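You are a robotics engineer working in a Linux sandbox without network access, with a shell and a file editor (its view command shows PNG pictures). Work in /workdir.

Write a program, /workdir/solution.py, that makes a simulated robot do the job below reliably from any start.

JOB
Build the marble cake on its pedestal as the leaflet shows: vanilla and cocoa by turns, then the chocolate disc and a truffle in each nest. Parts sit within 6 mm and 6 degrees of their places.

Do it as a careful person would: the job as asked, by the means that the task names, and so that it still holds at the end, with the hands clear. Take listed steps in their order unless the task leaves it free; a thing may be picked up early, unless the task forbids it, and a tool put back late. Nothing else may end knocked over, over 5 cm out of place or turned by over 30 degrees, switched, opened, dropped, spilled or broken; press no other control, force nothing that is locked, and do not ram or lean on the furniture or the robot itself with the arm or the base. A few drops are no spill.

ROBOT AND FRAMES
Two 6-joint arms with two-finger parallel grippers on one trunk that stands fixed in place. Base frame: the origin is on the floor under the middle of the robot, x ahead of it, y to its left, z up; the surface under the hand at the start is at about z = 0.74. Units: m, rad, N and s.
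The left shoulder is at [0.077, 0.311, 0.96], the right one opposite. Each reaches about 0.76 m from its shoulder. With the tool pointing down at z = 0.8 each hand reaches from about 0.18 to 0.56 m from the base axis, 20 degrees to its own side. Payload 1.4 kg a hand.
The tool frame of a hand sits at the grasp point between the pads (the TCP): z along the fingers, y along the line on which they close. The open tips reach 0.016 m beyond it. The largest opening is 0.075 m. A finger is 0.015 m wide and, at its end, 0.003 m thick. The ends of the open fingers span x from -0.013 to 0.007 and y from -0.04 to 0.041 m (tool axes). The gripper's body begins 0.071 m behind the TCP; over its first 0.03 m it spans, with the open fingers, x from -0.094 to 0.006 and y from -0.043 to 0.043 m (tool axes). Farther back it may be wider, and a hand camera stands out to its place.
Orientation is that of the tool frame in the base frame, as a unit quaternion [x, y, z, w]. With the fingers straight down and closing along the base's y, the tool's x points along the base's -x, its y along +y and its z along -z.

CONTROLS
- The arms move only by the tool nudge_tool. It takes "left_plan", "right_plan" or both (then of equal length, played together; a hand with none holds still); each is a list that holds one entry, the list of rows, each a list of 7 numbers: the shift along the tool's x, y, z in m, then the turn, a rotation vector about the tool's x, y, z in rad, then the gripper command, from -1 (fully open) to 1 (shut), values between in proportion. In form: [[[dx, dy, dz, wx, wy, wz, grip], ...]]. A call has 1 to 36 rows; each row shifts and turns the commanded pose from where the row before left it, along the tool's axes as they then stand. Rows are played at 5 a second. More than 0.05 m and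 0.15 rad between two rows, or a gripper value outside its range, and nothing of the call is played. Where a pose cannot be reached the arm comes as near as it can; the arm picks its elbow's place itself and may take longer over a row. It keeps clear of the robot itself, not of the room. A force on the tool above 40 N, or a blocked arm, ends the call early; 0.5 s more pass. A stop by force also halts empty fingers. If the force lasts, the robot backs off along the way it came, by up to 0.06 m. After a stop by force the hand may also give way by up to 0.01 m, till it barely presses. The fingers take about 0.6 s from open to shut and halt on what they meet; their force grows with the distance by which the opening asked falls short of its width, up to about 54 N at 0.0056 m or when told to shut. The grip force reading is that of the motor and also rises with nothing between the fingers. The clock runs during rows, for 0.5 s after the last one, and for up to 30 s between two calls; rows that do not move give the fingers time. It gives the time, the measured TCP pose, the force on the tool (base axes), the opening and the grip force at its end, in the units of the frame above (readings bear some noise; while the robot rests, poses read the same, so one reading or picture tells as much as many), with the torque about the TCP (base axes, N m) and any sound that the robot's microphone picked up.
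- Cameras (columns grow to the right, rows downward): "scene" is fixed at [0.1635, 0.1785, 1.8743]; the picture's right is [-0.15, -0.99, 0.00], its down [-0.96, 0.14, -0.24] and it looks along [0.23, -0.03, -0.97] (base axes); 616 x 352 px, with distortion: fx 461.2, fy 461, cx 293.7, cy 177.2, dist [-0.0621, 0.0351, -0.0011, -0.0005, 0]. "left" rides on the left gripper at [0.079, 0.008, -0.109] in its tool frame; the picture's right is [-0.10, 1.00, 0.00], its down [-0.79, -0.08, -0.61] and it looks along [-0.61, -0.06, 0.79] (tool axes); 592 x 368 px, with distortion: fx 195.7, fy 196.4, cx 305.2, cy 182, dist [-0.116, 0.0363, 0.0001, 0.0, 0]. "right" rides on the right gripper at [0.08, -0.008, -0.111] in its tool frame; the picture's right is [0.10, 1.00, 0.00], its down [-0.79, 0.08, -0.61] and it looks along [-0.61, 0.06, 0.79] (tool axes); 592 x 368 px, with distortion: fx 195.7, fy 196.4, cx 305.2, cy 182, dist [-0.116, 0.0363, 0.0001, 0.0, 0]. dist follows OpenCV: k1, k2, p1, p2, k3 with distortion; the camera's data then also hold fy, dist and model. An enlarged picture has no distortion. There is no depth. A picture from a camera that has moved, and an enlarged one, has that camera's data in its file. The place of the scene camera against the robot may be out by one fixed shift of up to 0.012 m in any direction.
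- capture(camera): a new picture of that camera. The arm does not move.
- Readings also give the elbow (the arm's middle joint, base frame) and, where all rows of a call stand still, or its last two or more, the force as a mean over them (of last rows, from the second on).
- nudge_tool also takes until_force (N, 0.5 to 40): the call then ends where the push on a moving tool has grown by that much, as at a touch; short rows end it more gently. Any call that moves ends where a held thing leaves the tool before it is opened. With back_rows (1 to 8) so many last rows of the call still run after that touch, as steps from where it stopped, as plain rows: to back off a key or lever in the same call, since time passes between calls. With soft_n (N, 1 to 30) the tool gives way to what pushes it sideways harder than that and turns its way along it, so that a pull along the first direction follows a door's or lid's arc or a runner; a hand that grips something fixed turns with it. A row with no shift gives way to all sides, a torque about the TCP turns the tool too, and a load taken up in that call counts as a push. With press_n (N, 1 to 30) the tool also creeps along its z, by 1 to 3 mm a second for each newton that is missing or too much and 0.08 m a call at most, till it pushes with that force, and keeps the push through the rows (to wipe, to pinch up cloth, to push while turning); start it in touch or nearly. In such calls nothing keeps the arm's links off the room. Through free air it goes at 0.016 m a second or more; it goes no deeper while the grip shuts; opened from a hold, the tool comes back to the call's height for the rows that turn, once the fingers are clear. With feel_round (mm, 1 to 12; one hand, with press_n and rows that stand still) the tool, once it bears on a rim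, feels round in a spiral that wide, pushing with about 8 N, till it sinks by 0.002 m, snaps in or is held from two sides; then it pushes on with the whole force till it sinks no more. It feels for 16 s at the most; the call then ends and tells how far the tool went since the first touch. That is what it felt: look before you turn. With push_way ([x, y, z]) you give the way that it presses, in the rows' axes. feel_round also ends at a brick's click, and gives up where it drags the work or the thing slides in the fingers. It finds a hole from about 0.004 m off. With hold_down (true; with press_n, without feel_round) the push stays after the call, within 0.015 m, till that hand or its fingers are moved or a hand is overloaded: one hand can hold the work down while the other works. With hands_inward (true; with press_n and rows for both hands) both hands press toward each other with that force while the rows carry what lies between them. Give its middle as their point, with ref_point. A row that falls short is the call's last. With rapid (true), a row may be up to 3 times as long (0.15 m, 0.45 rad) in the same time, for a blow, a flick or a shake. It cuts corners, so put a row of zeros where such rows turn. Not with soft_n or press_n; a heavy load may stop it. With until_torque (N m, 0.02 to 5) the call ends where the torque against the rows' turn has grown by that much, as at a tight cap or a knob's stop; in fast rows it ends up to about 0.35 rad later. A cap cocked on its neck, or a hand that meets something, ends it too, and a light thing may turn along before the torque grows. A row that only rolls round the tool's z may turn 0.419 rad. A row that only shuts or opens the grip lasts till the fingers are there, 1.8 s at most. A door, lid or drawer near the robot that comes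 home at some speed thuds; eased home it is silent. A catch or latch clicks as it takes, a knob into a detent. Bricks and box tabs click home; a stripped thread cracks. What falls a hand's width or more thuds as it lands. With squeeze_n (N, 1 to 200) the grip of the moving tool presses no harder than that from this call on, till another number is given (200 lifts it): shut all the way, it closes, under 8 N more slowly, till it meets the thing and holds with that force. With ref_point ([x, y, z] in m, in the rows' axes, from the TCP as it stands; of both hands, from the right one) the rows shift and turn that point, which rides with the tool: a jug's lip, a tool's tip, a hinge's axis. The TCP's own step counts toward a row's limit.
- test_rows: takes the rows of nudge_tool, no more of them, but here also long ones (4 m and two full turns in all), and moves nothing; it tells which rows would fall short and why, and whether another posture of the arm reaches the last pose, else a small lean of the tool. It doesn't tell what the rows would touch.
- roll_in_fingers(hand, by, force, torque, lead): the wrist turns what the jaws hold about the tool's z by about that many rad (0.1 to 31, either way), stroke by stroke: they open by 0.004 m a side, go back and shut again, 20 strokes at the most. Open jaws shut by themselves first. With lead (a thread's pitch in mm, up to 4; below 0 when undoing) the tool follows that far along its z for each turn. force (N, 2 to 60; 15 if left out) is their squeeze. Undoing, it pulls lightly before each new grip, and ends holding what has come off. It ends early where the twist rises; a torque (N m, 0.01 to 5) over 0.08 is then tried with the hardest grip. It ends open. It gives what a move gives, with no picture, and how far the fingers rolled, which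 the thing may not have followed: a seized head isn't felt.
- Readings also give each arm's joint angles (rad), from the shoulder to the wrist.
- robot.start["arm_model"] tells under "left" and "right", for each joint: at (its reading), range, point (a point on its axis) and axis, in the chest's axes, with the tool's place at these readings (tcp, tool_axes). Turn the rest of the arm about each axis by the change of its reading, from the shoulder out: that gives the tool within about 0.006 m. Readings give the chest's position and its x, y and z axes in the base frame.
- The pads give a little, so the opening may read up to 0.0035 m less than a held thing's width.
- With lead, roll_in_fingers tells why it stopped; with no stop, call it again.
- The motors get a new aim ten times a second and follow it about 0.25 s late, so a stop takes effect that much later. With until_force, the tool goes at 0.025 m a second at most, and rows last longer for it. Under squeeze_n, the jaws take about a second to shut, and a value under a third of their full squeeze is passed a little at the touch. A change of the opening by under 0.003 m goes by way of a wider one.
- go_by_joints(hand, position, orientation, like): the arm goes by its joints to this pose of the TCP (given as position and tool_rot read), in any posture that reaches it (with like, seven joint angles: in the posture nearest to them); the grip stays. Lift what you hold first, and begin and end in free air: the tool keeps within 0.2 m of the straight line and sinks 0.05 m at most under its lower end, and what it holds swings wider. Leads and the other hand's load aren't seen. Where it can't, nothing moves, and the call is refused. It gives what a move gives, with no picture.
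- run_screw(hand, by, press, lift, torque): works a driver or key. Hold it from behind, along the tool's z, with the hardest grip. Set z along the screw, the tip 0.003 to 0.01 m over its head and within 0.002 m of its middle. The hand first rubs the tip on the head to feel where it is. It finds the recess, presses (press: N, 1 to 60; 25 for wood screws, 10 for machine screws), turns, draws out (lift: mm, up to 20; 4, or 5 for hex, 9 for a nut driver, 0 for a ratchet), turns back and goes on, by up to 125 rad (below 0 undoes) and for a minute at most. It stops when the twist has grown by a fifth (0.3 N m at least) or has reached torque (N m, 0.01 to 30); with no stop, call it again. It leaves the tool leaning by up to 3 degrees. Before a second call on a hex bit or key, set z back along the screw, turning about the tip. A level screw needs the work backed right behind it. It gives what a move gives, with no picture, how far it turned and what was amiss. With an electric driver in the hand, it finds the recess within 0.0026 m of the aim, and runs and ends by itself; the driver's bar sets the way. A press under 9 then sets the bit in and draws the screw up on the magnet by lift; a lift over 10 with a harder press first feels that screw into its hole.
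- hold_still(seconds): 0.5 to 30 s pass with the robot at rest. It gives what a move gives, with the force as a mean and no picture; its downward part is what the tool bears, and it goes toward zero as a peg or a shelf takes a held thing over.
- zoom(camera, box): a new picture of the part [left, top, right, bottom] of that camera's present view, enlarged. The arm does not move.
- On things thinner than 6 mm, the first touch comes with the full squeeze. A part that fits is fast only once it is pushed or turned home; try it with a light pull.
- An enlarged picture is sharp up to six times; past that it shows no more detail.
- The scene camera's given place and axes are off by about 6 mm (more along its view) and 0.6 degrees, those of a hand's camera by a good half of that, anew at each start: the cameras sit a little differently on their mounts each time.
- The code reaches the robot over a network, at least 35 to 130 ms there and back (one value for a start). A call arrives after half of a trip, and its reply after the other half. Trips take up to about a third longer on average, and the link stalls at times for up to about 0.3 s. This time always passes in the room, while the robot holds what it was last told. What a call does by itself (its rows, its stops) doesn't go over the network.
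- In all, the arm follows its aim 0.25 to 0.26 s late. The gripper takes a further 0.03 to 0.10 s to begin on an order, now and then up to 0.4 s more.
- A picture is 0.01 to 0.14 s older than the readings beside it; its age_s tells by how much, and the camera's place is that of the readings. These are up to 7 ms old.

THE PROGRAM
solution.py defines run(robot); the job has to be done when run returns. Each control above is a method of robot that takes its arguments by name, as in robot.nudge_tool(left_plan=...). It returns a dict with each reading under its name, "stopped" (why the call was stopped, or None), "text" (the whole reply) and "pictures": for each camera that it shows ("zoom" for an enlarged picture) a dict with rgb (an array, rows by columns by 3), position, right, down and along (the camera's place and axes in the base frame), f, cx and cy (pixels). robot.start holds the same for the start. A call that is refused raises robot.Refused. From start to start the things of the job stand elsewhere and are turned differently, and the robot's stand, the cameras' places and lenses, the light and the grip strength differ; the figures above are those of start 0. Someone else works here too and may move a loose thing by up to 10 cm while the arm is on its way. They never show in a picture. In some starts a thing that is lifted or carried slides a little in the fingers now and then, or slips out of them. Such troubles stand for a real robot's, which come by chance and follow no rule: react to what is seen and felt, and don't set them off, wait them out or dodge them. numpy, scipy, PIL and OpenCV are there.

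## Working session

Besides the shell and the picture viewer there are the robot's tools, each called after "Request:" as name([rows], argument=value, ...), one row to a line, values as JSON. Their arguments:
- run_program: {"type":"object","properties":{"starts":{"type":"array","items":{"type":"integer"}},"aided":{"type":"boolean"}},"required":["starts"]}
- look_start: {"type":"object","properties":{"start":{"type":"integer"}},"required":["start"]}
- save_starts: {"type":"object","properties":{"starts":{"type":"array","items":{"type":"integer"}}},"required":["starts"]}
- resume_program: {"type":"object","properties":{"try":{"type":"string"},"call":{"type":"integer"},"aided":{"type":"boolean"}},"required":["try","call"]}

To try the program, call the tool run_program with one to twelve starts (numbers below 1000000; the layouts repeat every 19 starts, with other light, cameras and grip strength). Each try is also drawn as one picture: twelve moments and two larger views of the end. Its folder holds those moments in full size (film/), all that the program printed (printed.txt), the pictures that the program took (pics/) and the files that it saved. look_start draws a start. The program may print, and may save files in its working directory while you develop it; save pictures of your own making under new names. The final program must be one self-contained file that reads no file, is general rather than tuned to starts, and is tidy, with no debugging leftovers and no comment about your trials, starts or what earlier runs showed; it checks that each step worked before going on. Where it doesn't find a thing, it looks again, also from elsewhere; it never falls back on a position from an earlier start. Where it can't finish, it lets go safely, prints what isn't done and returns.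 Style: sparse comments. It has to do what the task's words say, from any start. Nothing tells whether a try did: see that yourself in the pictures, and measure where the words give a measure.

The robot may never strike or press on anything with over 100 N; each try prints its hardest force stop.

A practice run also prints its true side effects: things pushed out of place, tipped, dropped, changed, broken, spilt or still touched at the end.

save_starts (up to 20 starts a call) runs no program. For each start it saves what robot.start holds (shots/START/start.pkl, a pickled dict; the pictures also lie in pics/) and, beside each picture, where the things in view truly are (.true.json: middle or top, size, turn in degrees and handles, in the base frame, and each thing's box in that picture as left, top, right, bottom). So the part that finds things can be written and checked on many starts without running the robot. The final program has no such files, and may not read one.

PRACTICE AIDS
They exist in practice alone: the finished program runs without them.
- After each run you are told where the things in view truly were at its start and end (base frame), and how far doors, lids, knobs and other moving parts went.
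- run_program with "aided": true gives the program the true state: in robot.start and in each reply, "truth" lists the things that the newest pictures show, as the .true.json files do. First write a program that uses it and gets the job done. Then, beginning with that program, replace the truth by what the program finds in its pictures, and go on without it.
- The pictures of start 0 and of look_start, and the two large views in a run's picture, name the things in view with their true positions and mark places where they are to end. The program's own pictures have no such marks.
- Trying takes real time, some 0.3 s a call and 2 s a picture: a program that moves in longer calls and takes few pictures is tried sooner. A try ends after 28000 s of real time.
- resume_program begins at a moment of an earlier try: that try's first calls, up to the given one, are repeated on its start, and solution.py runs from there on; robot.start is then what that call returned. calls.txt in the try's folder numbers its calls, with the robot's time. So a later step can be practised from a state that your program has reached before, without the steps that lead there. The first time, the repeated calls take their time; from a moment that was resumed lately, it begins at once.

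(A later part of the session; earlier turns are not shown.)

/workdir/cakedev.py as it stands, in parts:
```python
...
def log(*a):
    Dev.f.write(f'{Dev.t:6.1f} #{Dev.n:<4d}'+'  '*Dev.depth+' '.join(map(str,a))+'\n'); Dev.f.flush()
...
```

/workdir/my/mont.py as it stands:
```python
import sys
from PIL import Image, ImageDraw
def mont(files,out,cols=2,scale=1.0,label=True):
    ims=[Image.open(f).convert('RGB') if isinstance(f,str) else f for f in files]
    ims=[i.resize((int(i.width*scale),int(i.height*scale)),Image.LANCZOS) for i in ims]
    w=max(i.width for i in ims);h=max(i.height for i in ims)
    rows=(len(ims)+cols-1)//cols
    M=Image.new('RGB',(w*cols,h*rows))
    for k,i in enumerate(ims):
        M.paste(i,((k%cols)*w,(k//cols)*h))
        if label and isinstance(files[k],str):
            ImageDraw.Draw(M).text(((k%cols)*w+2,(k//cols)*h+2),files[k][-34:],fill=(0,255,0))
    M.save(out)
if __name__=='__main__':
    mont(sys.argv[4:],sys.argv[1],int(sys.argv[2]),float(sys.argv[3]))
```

Request:
run_program(starts=[20,23,29,34,37,40], aided=true)

```text
start 20: the program ran to its end; ended at 311 s after 210 calls; force stops 0; side effects: ck large1 is still touched; picture: runs/008_start20/film.png
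truly, at the start (base frame, m): cake pedestal middle [0.484, 0.205, 0.76], turned -90.0 degrees; large vanilla ring middle [0.36, 0.572, 0.758], turned -91.0 degrees; small cocoa ring middle [0.359, 0.025, 0.758], turned -90.0 degrees; vanilla core middle [0.342, 0.177, 0.754], turned 91.0 degrees; large cocoa ring middle [0.356, 0.416, 0.758], turned -91.0 degrees; small vanilla ring middle [0.346, -0.294, 0.754], turned -87.0 degrees; cocoa core middle [0.42, -0.091, 0.758], turned 94.0 degrees; large vanilla ring middle [0.516, 0.569, 0.758], turned -91.0 degrees; small cocoa ring middle [0.479, 0.025, 0.758], turned -90.0 degrees; vanilla core middle [0.515, -0.247, 0.754], turned -28.0 degrees; marbled chocolate disc middle [0.512, 0.413, 0.761], turned -91.0 degrees; pink truffle middle [0.554, 0.039, 0.755], turned 17.0 degrees; pink truffle middle [0.572, -0.008, 0.755], turned -90.0 degrees; pink truffle middle [0.572, -0.063, 0.755], turned -90.0 degrees; pink truffle middle [0.572, -0.118, 0.755], turned -90.0 degrees; pink truffle middle [0.572, -0.173, 0.755], turned -90.0 degrees
truly, at the end (base frame, m): cake pedestal middle [0.484, 0.205, 0.76], turned -90.0 degrees; large vanilla ring middle [0.483, 0.206, 0.794], turned -136.0 degrees; small cocoa ring middle [0.484, 0.206, 0.794], turned -59.0 degrees; vanilla core middle [0.483, 0.205, 0.794], turned 107.0 degrees; large cocoa ring middle [0.346, 0.42, 0.922], turned -87.0 degrees; small vanilla ring middle [0.346, -0.294, 0.754], turned -87.0 degrees; cocoa core middle [0.42, -0.091, 0.758], turned 94.0 degrees; large vanilla ring middle [0.516, 0.569, 0.758], turned -91.0 degrees; small cocoa ring middle [0.479, 0.025, 0.758], turned -90.0 degrees; vanilla core middle [0.515, -0.247, 0.754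], turned -28.0 degrees; marbled chocolate disc middle [0.512, 0.413, 0.761], turned -91.0 degrees; pink truffle middle [0.554, 0.039, 0.755], turned 17.0 degrees; pink truffle middle [0.572, -0.008, 0.755], turned -90.0 degrees; pink truffle middle [0.572, -0.063, 0.755], turned -90.0 degrees; pink truffle middle [0.572, -0.118, 0.755], turned -90.0 degrees; pink truffle middle [0.572, -0.173, 0.755], turned -90.0 degrees
edestal is not where it was")
cakedev.Setback: the pedestal is not where it was

start 23: the program ran to its end; ended at 856 s after 639 calls; force stops 0; side effects: none; picture: runs/008_start23/film.png
truly, at the start (base frame, m): cake pedestal middle [0.443, 0.175, 0.76], turned -87.0 degrees; large vanilla ring middle [0.387, 0.524, 0.758], turned -90.0 degrees; small cocoa ring middle [0.359, -0.025, 0.758], turned -90.0 degrees; vanilla core middle [0.404, -0.33, 0.754], turned -177.0 degrees; large cocoa ring middle [0.386, 0.368, 0.758], turned -90.0 degrees; small vanilla ring middle [0.359, -0.145, 0.758], turned -90.0 degrees; cocoa core middle [0.546, -0.361, 0.754], turned -126.0 degrees; large vanilla ring middle [0.543, 0.523, 0.758], turned -90.0 degrees; small cocoa ring middle [0.479, -0.025, 0.758], turned -90.0 degrees; vanilla core middle [0.377, -0.238, 0.758], turned -31.0 degrees; marbled chocolate disc middle [0.542, 0.367, 0.761], turned -90.0 degrees; pink truffle middle [0.572, -0.003, 0.755], turned -90.0 degrees; pink truffle middle [0.572, -0.058, 0.755], turned -90.0 degrees; pink truffle middle [0.572, -0.113, 0.755], turned -90.0 degrees; pink truffle middle [0.572, -0.168, 0.755], turned -90.0 degrees; pink truffle middle [0.58, -0.277, 0.751], turned 127.0 degrees
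truly, at the end (base frame, m): cake pedestal middle [0.392, 0.287, 0.76], turned -119.0 degrees; large vanilla ring middle [0.392, 0.285, 0.794], turned 179.0 degrees; small cocoa ring middle [0.393, 0.286, 0.794], turned -91.0 degrees; vanilla core middle [0.393, 0.284, 0.85], turned -120.0 degrees; large cocoa ring middle [0.392, 0.284, 0.822], turned -153.0 degrees; small vanilla ring middle [0.393, 0.283, 0.822], turned -107.0 degrees; cocoa core middle [0.393, 0.283, 0.822], turned -70.0 degrees; large vanilla ring middle [0.392, 0.283, 0.85], turned 161.0 degrees; small cocoa ring middle [0.392, 0.283, 0.85], turned -107.0 degrees; vanilla core middle [0.392, 0.285, 0.794], turned 13.0 degrees; marbled chocolate disc middle [0.392, 0.282, 0.881], turned -122.0 degrees; pink truffle middle [0.427, 0.312, 0.881], turned -91.0 degrees; pink truffle middle [0.376, 0.325, 0.881], turned -108.0 degrees; pink truffle middle [0.432, 0.257, 0.881], turned -62.0 degrees; pink truffle middle [0.348, 0.279, 0.881], turned -121.0 degrees; pink truffle middle [0.328, -0.124, 0.75], turned -5.0 degrees
edestal is not where it was")
cakedev.Setback: the pedestal is not where it was

start 29: the program ran to its end; ended at 761 s after 552 calls; force stops 0; side effects: none; picture: runs/008_start29/film.png
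truly, at the start (base frame, m): cake pedestal middle [0.466, 0.217, 0.76], turned -95.0 degrees; large vanilla ring middle [0.388, 0.561, 0.758], turned -90.0 degrees; small cocoa ring middle [0.359, 0.025, 0.758], turned -90.0 degrees; vanilla core middle [0.354, -0.176, 0.758], turned 7.0 degrees; large cocoa ring middle [0.388, 0.405, 0.758], turned -90.0 degrees; small vanilla ring middle [0.359, -0.095, 0.758], turned -90.0 degrees; cocoa core middle [0.469, -0.251, 0.754], turned -168.0 degrees; large vanilla ring middle [0.544, 0.561, 0.758], turned -90.0 degrees; small cocoa ring middle [0.461, 0.04, 0.758], turned -176.0 degrees; vanilla core middle [0.467, -0.146, 0.758], turned 3.0 degrees; marbled chocolate disc middle [0.544, 0.405, 0.761], turned -90.0 degrees; pink truffle middle [0.572, 0.047, 0.755], turned -90.0 degrees; pink truffle middle [0.568, -0.019, 0.755], turned -2.0 degrees; pink truffle middle [0.572, -0.063, 0.755], turned -90.0 degrees; pink truffle middle [0.572, -0.118, 0.755], turned -90.0 degrees; pink truffle middle [0.569, -0.197, 0.755], turned -7.0 degrees
truly, at the end (base frame, m): cake pedestal middle [0.466, 0.217, 0.76], turned -95.0 degrees; large vanilla ring middle [0.465, 0.217, 0.794], turned -135.0 degrees; small cocoa ring middle [0.465, 0.218, 0.794], turned -60.0 degrees; vanilla core middle [0.465, 0.218, 0.794], turned 95.0 degrees; large cocoa ring middle [0.467, 0.217, 0.822], turned -110.0 degrees; small vanilla ring middle [0.466, 0.217, 0.822], turned -12.0 degrees; cocoa core middle [0.464, 0.217, 0.822], turned -79.0 degrees; large vanilla ring middle [0.466, 0.217, 0.85], turned -149.0 degrees; small cocoa ring middle [0.466, 0.217, 0.85], turned -160.0 degrees; vanilla core middle [0.465, 0.217,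 0.85], turned 80.0 degrees; marbled chocolate disc middle [0.465, 0.218, 0.881], turned -90.0 degrees; pink truffle middle [0.48, 0.262, 0.881], turned -75.0 degrees; pink truffle middle [0.428, 0.245, 0.881], turned -15.0 degrees; pink truffle middle [0.511, 0.217, 0.881], turned -47.0 degrees; pink truffle middle [0.429, 0.19, 0.881], turned -91.0 degrees; pink truffle middle [0.479, 0.175, 0.881], turned 18.0 degrees

start 34: the program ran to its end; ended at 735 s after 566 calls; force stops 0; side effects: none; picture: runs/008_start34/film.png
truly, at the start (base frame, m): cake pedestal middle [0.484, 0.205, 0.76], turned -90.0 degrees; large vanilla ring middle [0.385, 0.566, 0.758], turned -90.0 degrees; small cocoa ring middle [0.359, 0.025, 0.758], turned -90.0 degrees; vanilla core middle [0.314, 0.183, 0.754], turned -23.0 degrees; large cocoa ring middle [0.384, 0.41, 0.758], turned -90.0 degrees; small vanilla ring middle [0.454, -0.284, 0.754], turned -98.0 degrees; cocoa core middle [0.51, -0.079, 0.758], turned -136.0 degrees; large vanilla ring middle [0.541, 0.565, 0.758], turned -90.0 degrees; small cocoa ring middle [0.479, 0.025, 0.758], turned -90.0 degrees; vanilla core middle [0.367, -0.184, 0.758], turned -135.0 degrees; marbled chocolate disc middle [0.54, 0.409, 0.761], turned -90.0 degrees; pink truffle middle [0.572, 0.047, 0.755], turned -90.0 degrees; pink truffle middle [0.572, -0.008, 0.755], turned -90.0 degrees; pink truffle middle [0.585, -0.051, 0.755], turned -99.0 degrees; pink truffle middle [0.58, -0.127, 0.755], turned 134.0 degrees; pink truffle middle [0.572, -0.173, 0.755], turned -90.0 degrees
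truly, at the end (base frame, m): cake pedestal middle [0.484, 0.205, 0.76], turned -90.0 degrees; large vanilla ring middle [0.484, 0.206, 0.794], turned -134.0 degrees; small cocoa ring middle [0.484, 0.205, 0.794], turned -60.0 degrees; vanilla core middle [0.484, 0.205, 0.794], turned -8.0 degrees; large cocoa ring middle [0.484, 0.206, 0.822], turned -120.0 degrees; small vanilla ring middle [0.483, 0.205, 0.822], turned -25.0 degrees; large vanilla ring middle [0.482, 0.206, 0.85], turned -104.0 degrees; small cocoa ring middle [0.482, 0.205, 0.85], turned -44.0 degrees; vanilla core middle [0.483, 0.207, 0.85], turned -77.0 degrees; marbled chocolate disc middle [0.482, 0.204, 0.881], turned -90.0 degrees; pink truffle middle [0.497, 0.248, 0.881], turned -74.0 degrees; pink truffle middle [0.445, 0.232, 0.881], turned -44.0 degrees; pink truffle middle [0.527, 0.204, 0.881], turned -56.0 degrees; pink truffle middle [0.444, 0.178, 0.881], turned 150.0 degrees; pink truffle middle [0.495, 0.16, 0.881], turned -74.0 degrees; large ring tray middle [0.463, 0.488, 0.745], turned -90.0 degrees

start 37: the program ran to its end; ended at 611 s after 475 calls; force stops 0; side effects: none; picture: runs/008_start37/film.png
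truly, at the start (base frame, m): cake pedestal middle [0.434, 0.255, 0.76], turned -90.0 degrees; large vanilla ring middle [0.328, 0.636, 0.758], turned -95.0 degrees; small cocoa ring middle [0.309, 0.075, 0.758], turned -90.0 degrees; vanilla core middle [0.423, -0.054, 0.758], turned -177.0 degrees; large cocoa ring middle [0.314, 0.481, 0.758], turned -95.0 degrees; small vanilla ring middle [0.309, -0.045, 0.758], turned -90.0 degrees; cocoa core middle [0.518, -0.201, 0.754], turned -179.0 degrees; large vanilla ring middle [0.483, 0.622, 0.758], turned -95.0 degrees; small cocoa ring middle [0.429, 0.075, 0.758], turned -90.0 degrees; vanilla core middle [0.402, -0.245, 0.754], turned 147.0 degrees; marbled chocolate disc middle [0.469, 0.467, 0.761], turned -95.0 degrees; pink truffle middle [0.522, 0.097, 0.755], turned -90.0 degrees; pink truffle middle [0.522, 0.042, 0.755], turned -90.0 degrees; pink truffle middle [0.522, -0.013, 0.755], turned -90.0 degrees; pink truffle middle [0.522, -0.068, 0.755], turned -90.0 degrees; pink truffle middle [0.522, -0.123, 0.755], turned -90.0 degrees
truly, at the end (base frame, m): cake pedestal middle [0.434, 0.255, 0.76], turned -90.0 degrees; large vanilla ring middle [0.433, 0.254, 0.794], turned -141.0 degrees; small cocoa ring middle [0.434, 0.255, 0.794], turned -59.0 degrees; vanilla core middle [0.434, 0.255, 0.794], turned -149.0 degrees; large cocoa ring middle [0.433, 0.254, 0.822], turned -126.0 degrees; small vanilla ring middle [0.433, 0.254, 0.822], turned -45.0 degrees; cocoa core middle [0.433, 0.254, 0.822], turned -89.0 degrees; large vanilla ring middle [0.434, 0.254, 0.85], turned -110.0 degrees; small cocoa ring middle [0.433, 0.254, 0.85], turned -60.0 degrees; vanilla core middle [0.433,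 0.255, 0.85], turned -122.0 degrees; marbled chocolate disc middle [0.433, 0.254, 0.881], turned -90.0 degrees; pink truffle middle [0.447, 0.298, 0.881], turned -75.0 degrees; pink truffle middle [0.395, 0.282, 0.881], turned -91.0 degrees; pink truffle middle [0.48, 0.254, 0.881], turned -14.0 degrees; pink truffle middle [0.396, 0.228, 0.881], turned -77.0 degrees; pink truffle middle [0.447, 0.211, 0.881], turned -45.0 degrees

start 40: the program ran to its end; ended at 449 s after 337 calls; force stops 0; side effects: none; picture: runs/008_start40/film.png
truly, at the start (base frame, m): cake pedestal middle [0.427, 0.167, 0.76], turned -93.0 degrees; large vanilla ring middle [0.306, 0.518, 0.758], turned -90.0 degrees; small cocoa ring middle [0.309, -0.025, 0.758], turned -90.0 degrees; vanilla core middle [0.273, 0.156, 0.754], turned -131.0 degrees; large cocoa ring middle [0.307, 0.362, 0.758], turned -90.0 degrees; small vanilla ring middle [0.309, -0.145, 0.758], turned -90.0 degrees; cocoa core middle [0.486, -0.335, 0.754], turned 42.0 degrees; large vanilla ring middle [0.462, 0.519, 0.758], turned -90.0 degrees; small cocoa ring middle [0.427, -0.103, 0.758], turned 113.0 degrees; vanilla core middle [0.287, -0.296, 0.754], turned -78.0 degrees; marbled chocolate disc middle [0.463, 0.363, 0.761], turned -90.0 degrees; pink truffle middle [0.522, -0.003, 0.755], turned -90.0 degrees; pink truffle middle [0.522, -0.058, 0.755], turned -90.0 degrees; pink truffle middle [0.522, -0.113, 0.755], turned -90.0 degrees; pink truffle middle [0.522, -0.168, 0.755], turned -90.0 degrees; pink truffle middle [0.532, -0.206, 0.755], turned -93.0 degrees
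truly, at the end (base frame, m): cake pedestal middle [0.427, 0.167, 0.76], turned -93.0 degrees; large vanilla ring middle [0.426, 0.168, 0.794], turned -155.0 degrees; small cocoa ring middle [0.427, 0.168, 0.794], turned -30.0 degrees; vanilla core middle [0.426, 0.168, 0.794], turned -81.0 degrees; large cocoa ring middle [0.427, 0.167, 0.822], turned -149.0 degrees; small vanilla ring middle [0.426, 0.166, 0.822], turned -77.0 degrees; cocoa core middle [0.426, 0.166, 0.822], turned 132.0 degrees; large vanilla ring middle [0.426, 0.167, 0.85], turned -151.0 degrees; small cocoa ring middle [0.427, 0.167, 0.85], turned 113.0 degrees; vanilla core middle [0.428, 0.168, 0.85], turned -63.0 degrees; marbled chocolate disc middle [0.427, 0.166, 0.881], turned -89.0 degrees; pink truffle middle [0.521, 0.001, 0.755], turned -90.0 degrees; pink truffle middle [0.521, -0.055, 0.755], turned -90.0 degrees; pink truffle middle [0.521, -0.11, 0.755], turned -90.0 degrees; pink truffle middle [0.521, -0.164, 0.755], turned -90.0 degrees; pink truffle middle [0.532, -0.202, 0.755], turned -93.0 degrees
over the {part}")
cakedev.Setback: the hand did not get over the truffle (pink)
```

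```bash
cd /workdir; for s in 20 23 29 34 37 40; do echo == $s; grep -E "LOST|SETBACK|TEXT|REFUSED" runs/008_start$s/log.txt | tr -s ' ' | sed -E 's/look (.) (.) .*(LOST.*)/look \1 \2 \3/' | cut -c1-250 | head -16; done
```

```text
== 20
 28.0 #23 look r W LOST P0
 139.3 #102 look l W LOST P0
== 23
 43.0 #36 SETBACK the hand did not get over the large ring (vanilla)
 149.3 #119 SETBACK the core (vanilla) caught on the rim
 305.0 #242 look l W LOST t15
 380.1 #301 SETBACK the fingers did not get round the core (vanilla)
 702.8 #539 SETBACK the truffle (pink) has slipped from the fingers
 714.8 #545 look l W LOST P0
== 29
 28.4 #23 look r W LOST P0
== 34
 256.2 #197 SETBACK the core (cocoa) caught on the rim
 395.7 #308 SETBACK the disc (chocolate) is not where it was
== 37
== 40
 405.4 #304 SETBACK the hand did not get over the truffle (pink)
 420.9 #315 SETBACK the hand did not get over the truffle (pink)
 435.9 #326 SETBACK the hand did not get over the truffle (pink)
 448.9 #337 SETBACK the hand did not get over the truffle (pink)
```

```bash
cd /workdir; cat > my/lg.sh <<'E'
# lg.sh run from to [width]
awk -v a=$2 -v b=$3 '{n=substr($2,2)+0} n>=a && n<=b' /workdir/runs/$1/log.txt | tr -s ' ' | sed -E 's/ miss .*//; s/\[ /[/g' | cut -c1-${4:-200}
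E
sh my/lg.sh 008_start23 533 549; echo; sh my/lg.sh 008_start23 27 36; echo; sh my/lg.sh 008_start40 294 304; python my/show.py 008_start20 23 102 008_start23 545 008_start40 304
```

```text
 687.8 #533 adj [-1.2 0. 19.4 -3.9 6.9 -0.3] -> [2.2 -0.2 2.5 -1.3 -1.1 -0.1] want [0. 41. 0. -37. 0. 0.]
 689.1 #534 adj [2.2 -0.2 4.5 -1.3 -1.1 -0.1] -> [-2.4 0. -0.3 -0.4 11.8 -7.3] want [0. 0. 19. -16. 0. -7.]
 690.1 #535 adj [-2.4 0. -0.3 -0.4 11.8 -7.3] -> [-0.1 0.4 0.1 -0.9 1.7 -5.5] want [0. 0. 0. -9. 0. 0.]
 696.0 #536 gap 0 0.0235 14.0
 698.1 #537 glide [-2.8 -2.4 -12.8 -13.7 17.7 -8.6] open 0.0237
 698.1 #538 look r C 0.0s [-0. 0. -0. -0. -0. 0.] hold [0.4 -1.1 0.5 2.1 -2.6 -3.2] H:.91/.89/55
 698.1 #538 PLACE right [326. 0. 743.]
 702.8 #539 travel r [323.3 -1.5 785.4] err [-3.8 4.6 2.7 4.1 -5.3 10.3] q [0.86, 0.58, 1.61, -2.52, -0.02, -0.1] open 0.0089
 702.8 #539 SETBACK the truffle (pink) has slipped from the fingers
 704.9 #541 gap 0.0091 0.0099 0.0
 706.9 #542 glide [0.9 1.2 1.7 5.5 -3. -0.2] open 0.0099
 711.0 #543 travel r [353.9 -359.5 940. ] err [-0.6 1.2 3.3 -1.4 0.2 -6.6] q [-0.2, 0.37, 1.31, -1.61, -0.03, -0.07] open 0.0099
 714.8 #544 travel l [308.9 19.6 940. ] err [-2.5 -3.6 -0.3 -7.4 5.4 -12.6] q [-0.83, 0.63, 0.9, -1.51, -0.06, -0.06] open 0.0302
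 714.8 #545 look l W 0.3s [-0.1 0.4 -0.1 0.4 0.3 0.4] P0:.01/.01/94 P0*:.01/.01/93 D1:.00/.00/75 D1*:.00/.00/75 Lv2:.00/.00/46 Lv2*:.00/.00/46 Lc3:.00/.00/40 Lc3*:.00/.00/40 Lv4:.00/.00/33 Lv4*:.00/.0
 716.9 #546 travel l [381.8 79.9 940. ] err [1.7 1.4 -0.1 0.3 -1.7 4.8] q [-0.57, 0.7, 0.8, -1.48, -0.04, -0.05] open 0.0302
 716.9 #547 look l W 0.3s [-0.1 0.1 -0. 0.3 0.1 -0.4] D1:.01/.01/237 D1*:.02/-.00/224 Lv2:.00/.00/36 Lv2*:.00/.00/36 Lc3:.00/.00/38 Lc3*:.00/.00/38 Lv4:.00/-.00/36 Lv4*:.03/.03/39 t11:.00/.00/76 t11*:
 720.0 #548 travel l [329.9 300.1 940. ] err [1.9 -0.7 0.8 5. -13.4 -0.5] q [0.01, 0.31, 1.41, -1.59, -0.03, -0.04] open 0.0302
 720.0 #549 look l W 0.2s [0. -0. 0. -0.2 -0.1 0.2] D1:.01/.01/91 D1*:.03/.03/92 Lv2:.00/.00/31 Lv2*:.00/.00/31 Lc3:.03/.03/31 Lc3*:.16/.16/31 Lv4:.00/.00/30 Lv4*:.00/.00/30 t11:.00/.00/65 t11*:.00/.0

 34.6 #27 travel l [408.4 477.9 809.2] err [-3.8 0.3 -2.8 -6. 14.2 0.7] q [0.49, 0.71, 1.32, -2.09, -0.02, 0.09] open 0.0348
 34.6 #28 look l W 0.1s [-2.4 -0.1 0.2 -2.1 0.1 -0.5] D1:.97/.96/226 Lv2:.97/.95/174 Lc3:1.00/1.00/113 Lv4:1.00/1.00/23
 34.6 #28 grasp l Lv2 0.02 0.1 0.1s
 36.7 #29 travel l [336.9 557.6 809.1] err [-3.9 0.7 -3.1 -1.6 7.8 0.9] q [0.76, 0.66, 1.4, -2.14, -0.01, 0.07] open 0.0348
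 36.7 #30 look l W 0.0s [0.8 -0.8 -0.3 0.6 0.8 0.5] Lv2:.91/.89/162 Lc3:1.00/1.00/24 Lv4:.87/.86/67
 36.7 #30 grasp l Lv2 0.02 0.1 0.1s
 38.8 #31 travel l [408.6 477.7 809.2] err [2.7 -2.3 2. -3. -9.7 -6.7] q [0.48, 0.7, 1.3, -2.1, -0.03, 0.1] open 0.0348
 38.8 #32 look l W 0.1s [-0.1 0.6 0.1 0.4 -0.4 0.5] D1:.97/.96/249 Lv2:.98/.97/180 Lc3:1.00/1.00/113 Lv4:1.00/1.00/37
 38.8 #32 grasp l Lv2 0.02 0.1 0.1s
 40.9 #33 travel l [336.6 557. 809.3] err [0.2 0.7 -1.2 -1.4 6. -0.4] q [0.75, 0.66, 1.38, -2.13, -0.01, 0.07] open 0.0348
 40.9 #34 look l W 0.0s [0.2 0. -0.3 0.2 0.4 0.4] Lv2:.97/.96/164 Lc3:1.00/1.00/24 Lv4:.96/.96/77
 40.9 #34 grasp l Lv2 0.03 0.1 0.1s
 43.0 #35 travel l [408.6 477.4 809.3] err [0.1 -2.6 0.7 0.6 -4.8 -3.3] q [0.48, 0.7, 1.32, -2.1, -0.02, 0.1] open 0.0348
 43.0 #36 look l W 0.1s [-0.2 -0.2 0.1 -0.5 -0. 0.3] D1:.96/.96/246 Lv2:.97/.97/177 Lc3:1.00/1.00/115 Lv4:1.00/1.00/33
 43.0 #36 SETBACK the hand did not get over the large ring (vanilla)

 391.6 #294 travel l [354.1 359.5 940. ] err [-2.9 1.8 1.6 3.9 1.7 5.2] q [0.2, 0.36, 1.32, -1.63, 0.02, -0.04] open 0.035
 391.6 #294 grasp r t12 0.75 0.4 0.1s
 396.2 #295 travel r [505.1 -5. 804.8] err [-3.4 3.1 -0.5 -1.3 6.8 0.1] q [0.62, 0.99, 0.81, -2.24, -0.12, -0.23] open 0.0355
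 396.2 #296 look r W 0.1s [0.2 -1.3 1.6 0.7 -0.9 0.4] P0:.91/.90/54 Lv2:1.00/1.00/19 Lc3:1.00/1.00/15 t11:1.00/.98/80 t12:1.00/1.00/80 t13:1.00/.99/84
 396.2 #296 grasp r t12 0.81 0.4 0.1s
 398.1 #297 travel r [505.6 -5.8 804.8] err [-0.5 1.8 -1.8 -0.2 -1.7 -8.6] q [0.61, 0.98, 0.82, -2.27, -0.02, 0.01] open 0.0355
 398.1 #298 look r W 0.1s [-1. -0. -0.3 0.2 1.4 -1. ] P0:.67/.67/64 P0*:.70/.70/64 Lv2:1.00/1.00/26 Lc3:.78/.78/18 t11:1.00/.99/80 t12:1.00/1.00/84 t13:1.00/.99/80
 398.1 #298 grasp r t12 1.17 0.4 0.1s
 401.1 #299 travel r [505.2 -3.2 804.7] err [1.2 -3. 1.1 -1.7 -1.1 5. ] q [0.64, 1.06, 0.66, -2.07, -0.3, -0.71] open 0.0355
 401.1 #300 look r W 0.1s [0.8 -0.5 0.3 -2.4 -1.4 0.4] t11:1.00/.99/84 t12:1.00/1.00/80 t13:1.00/1.00/84 t15:.99/.98/75
 401.1 #300 grasp r t12 0.75 0.4 0.1s
 403.4 #301 travel r [505.3 -5.1 804.7] err [-2.3 0.1 -5.2 -5.1 6.6 -2.2] q [0.62, 1.0, 0.81, -2.25, -0.12, -0.23] open 0.0355
 403.4 #302 look r W 0.1s [-0.8 0.7 -0.4 1.7 0.2 0.2] P0:.83/.82/54 Lv2:1.00/1.00/20 Lc3:1.00/1.00/12 t11:1.00/.99/80 t12:1.00/1.00/84 t13:1.00/1.00/84
 403.4 #302 grasp r t12 0.81 0.4 0.1s
 405.4 #303 travel r [505.8 -6. 804.7] err [-1.3 -1.1 -4.7 -8. 8.8 3. ] q [0.6, 0.99, 0.81, -2.26, -0.02, 0.03] open 0.0355
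 405.4 #304 look r W 0.1s [-0.2 -0.5 -0.4 -1.1 0.4 -0.3] P0:.69/.68/64 P0*:.72/.72/64 Lv2:1.00/1.00/26 Lc3:.64/.64/14 t11:1.00/1.00/80 t12:1.00/1.00/84 t13:1.00/1.00/80
 405.4 #304 SETBACK the hand did not get over the truffle (pink)
008_start20 23 P0:0.43/0.43/67 P0*:0.30/0.30/70 sc5:1.00/1.00/144 sc7:1.00/1.00/44 cv8:1.00/0.99/84 cc9:1.00/1.00/82 P0:0.22/0.21/83 cv10:0.98/0.97/82 t12:1.00/1.00/80 t13:1.00/1.00/80 t14:1.00/1.00/80 t15:1.00/1.00/27
008_start20 102 P0:0.20/0.20/61 P0*:0.25/0.25/61 D1:1.00/1.00/49 Lv2:1.00/1.00/34 Lc3:0.99/0.99/177 Lv4:1.00/1.00/29
008_start23 545 P0:0.01/0.01/94 P0*:0.01/0.01/93 D1:0.00/0.00/75 D1*:0.00/0.00/75 Lv2:0.00/0.00/46 Lv2*:0.00/0.00/46 Lc3:0.00/0.00/40 Lc3*:0.00/0.00/40 Lv4:0.00/0.00/33 Lv4*:0.00/0.00/33 t13:0.00/0.00/23 t13*:0.00/0.00/23 t15:0.96/0.96/49
008_start40 304 P0:0.69/0.68/64 P0*:0.72/0.72/64 Lv2:1.00/1.00/26 Lc3:0.64/0.64/14 t11:1.00/1.00/80 t12:1.00/1.00/84 t13:1.00/1.00/80
```

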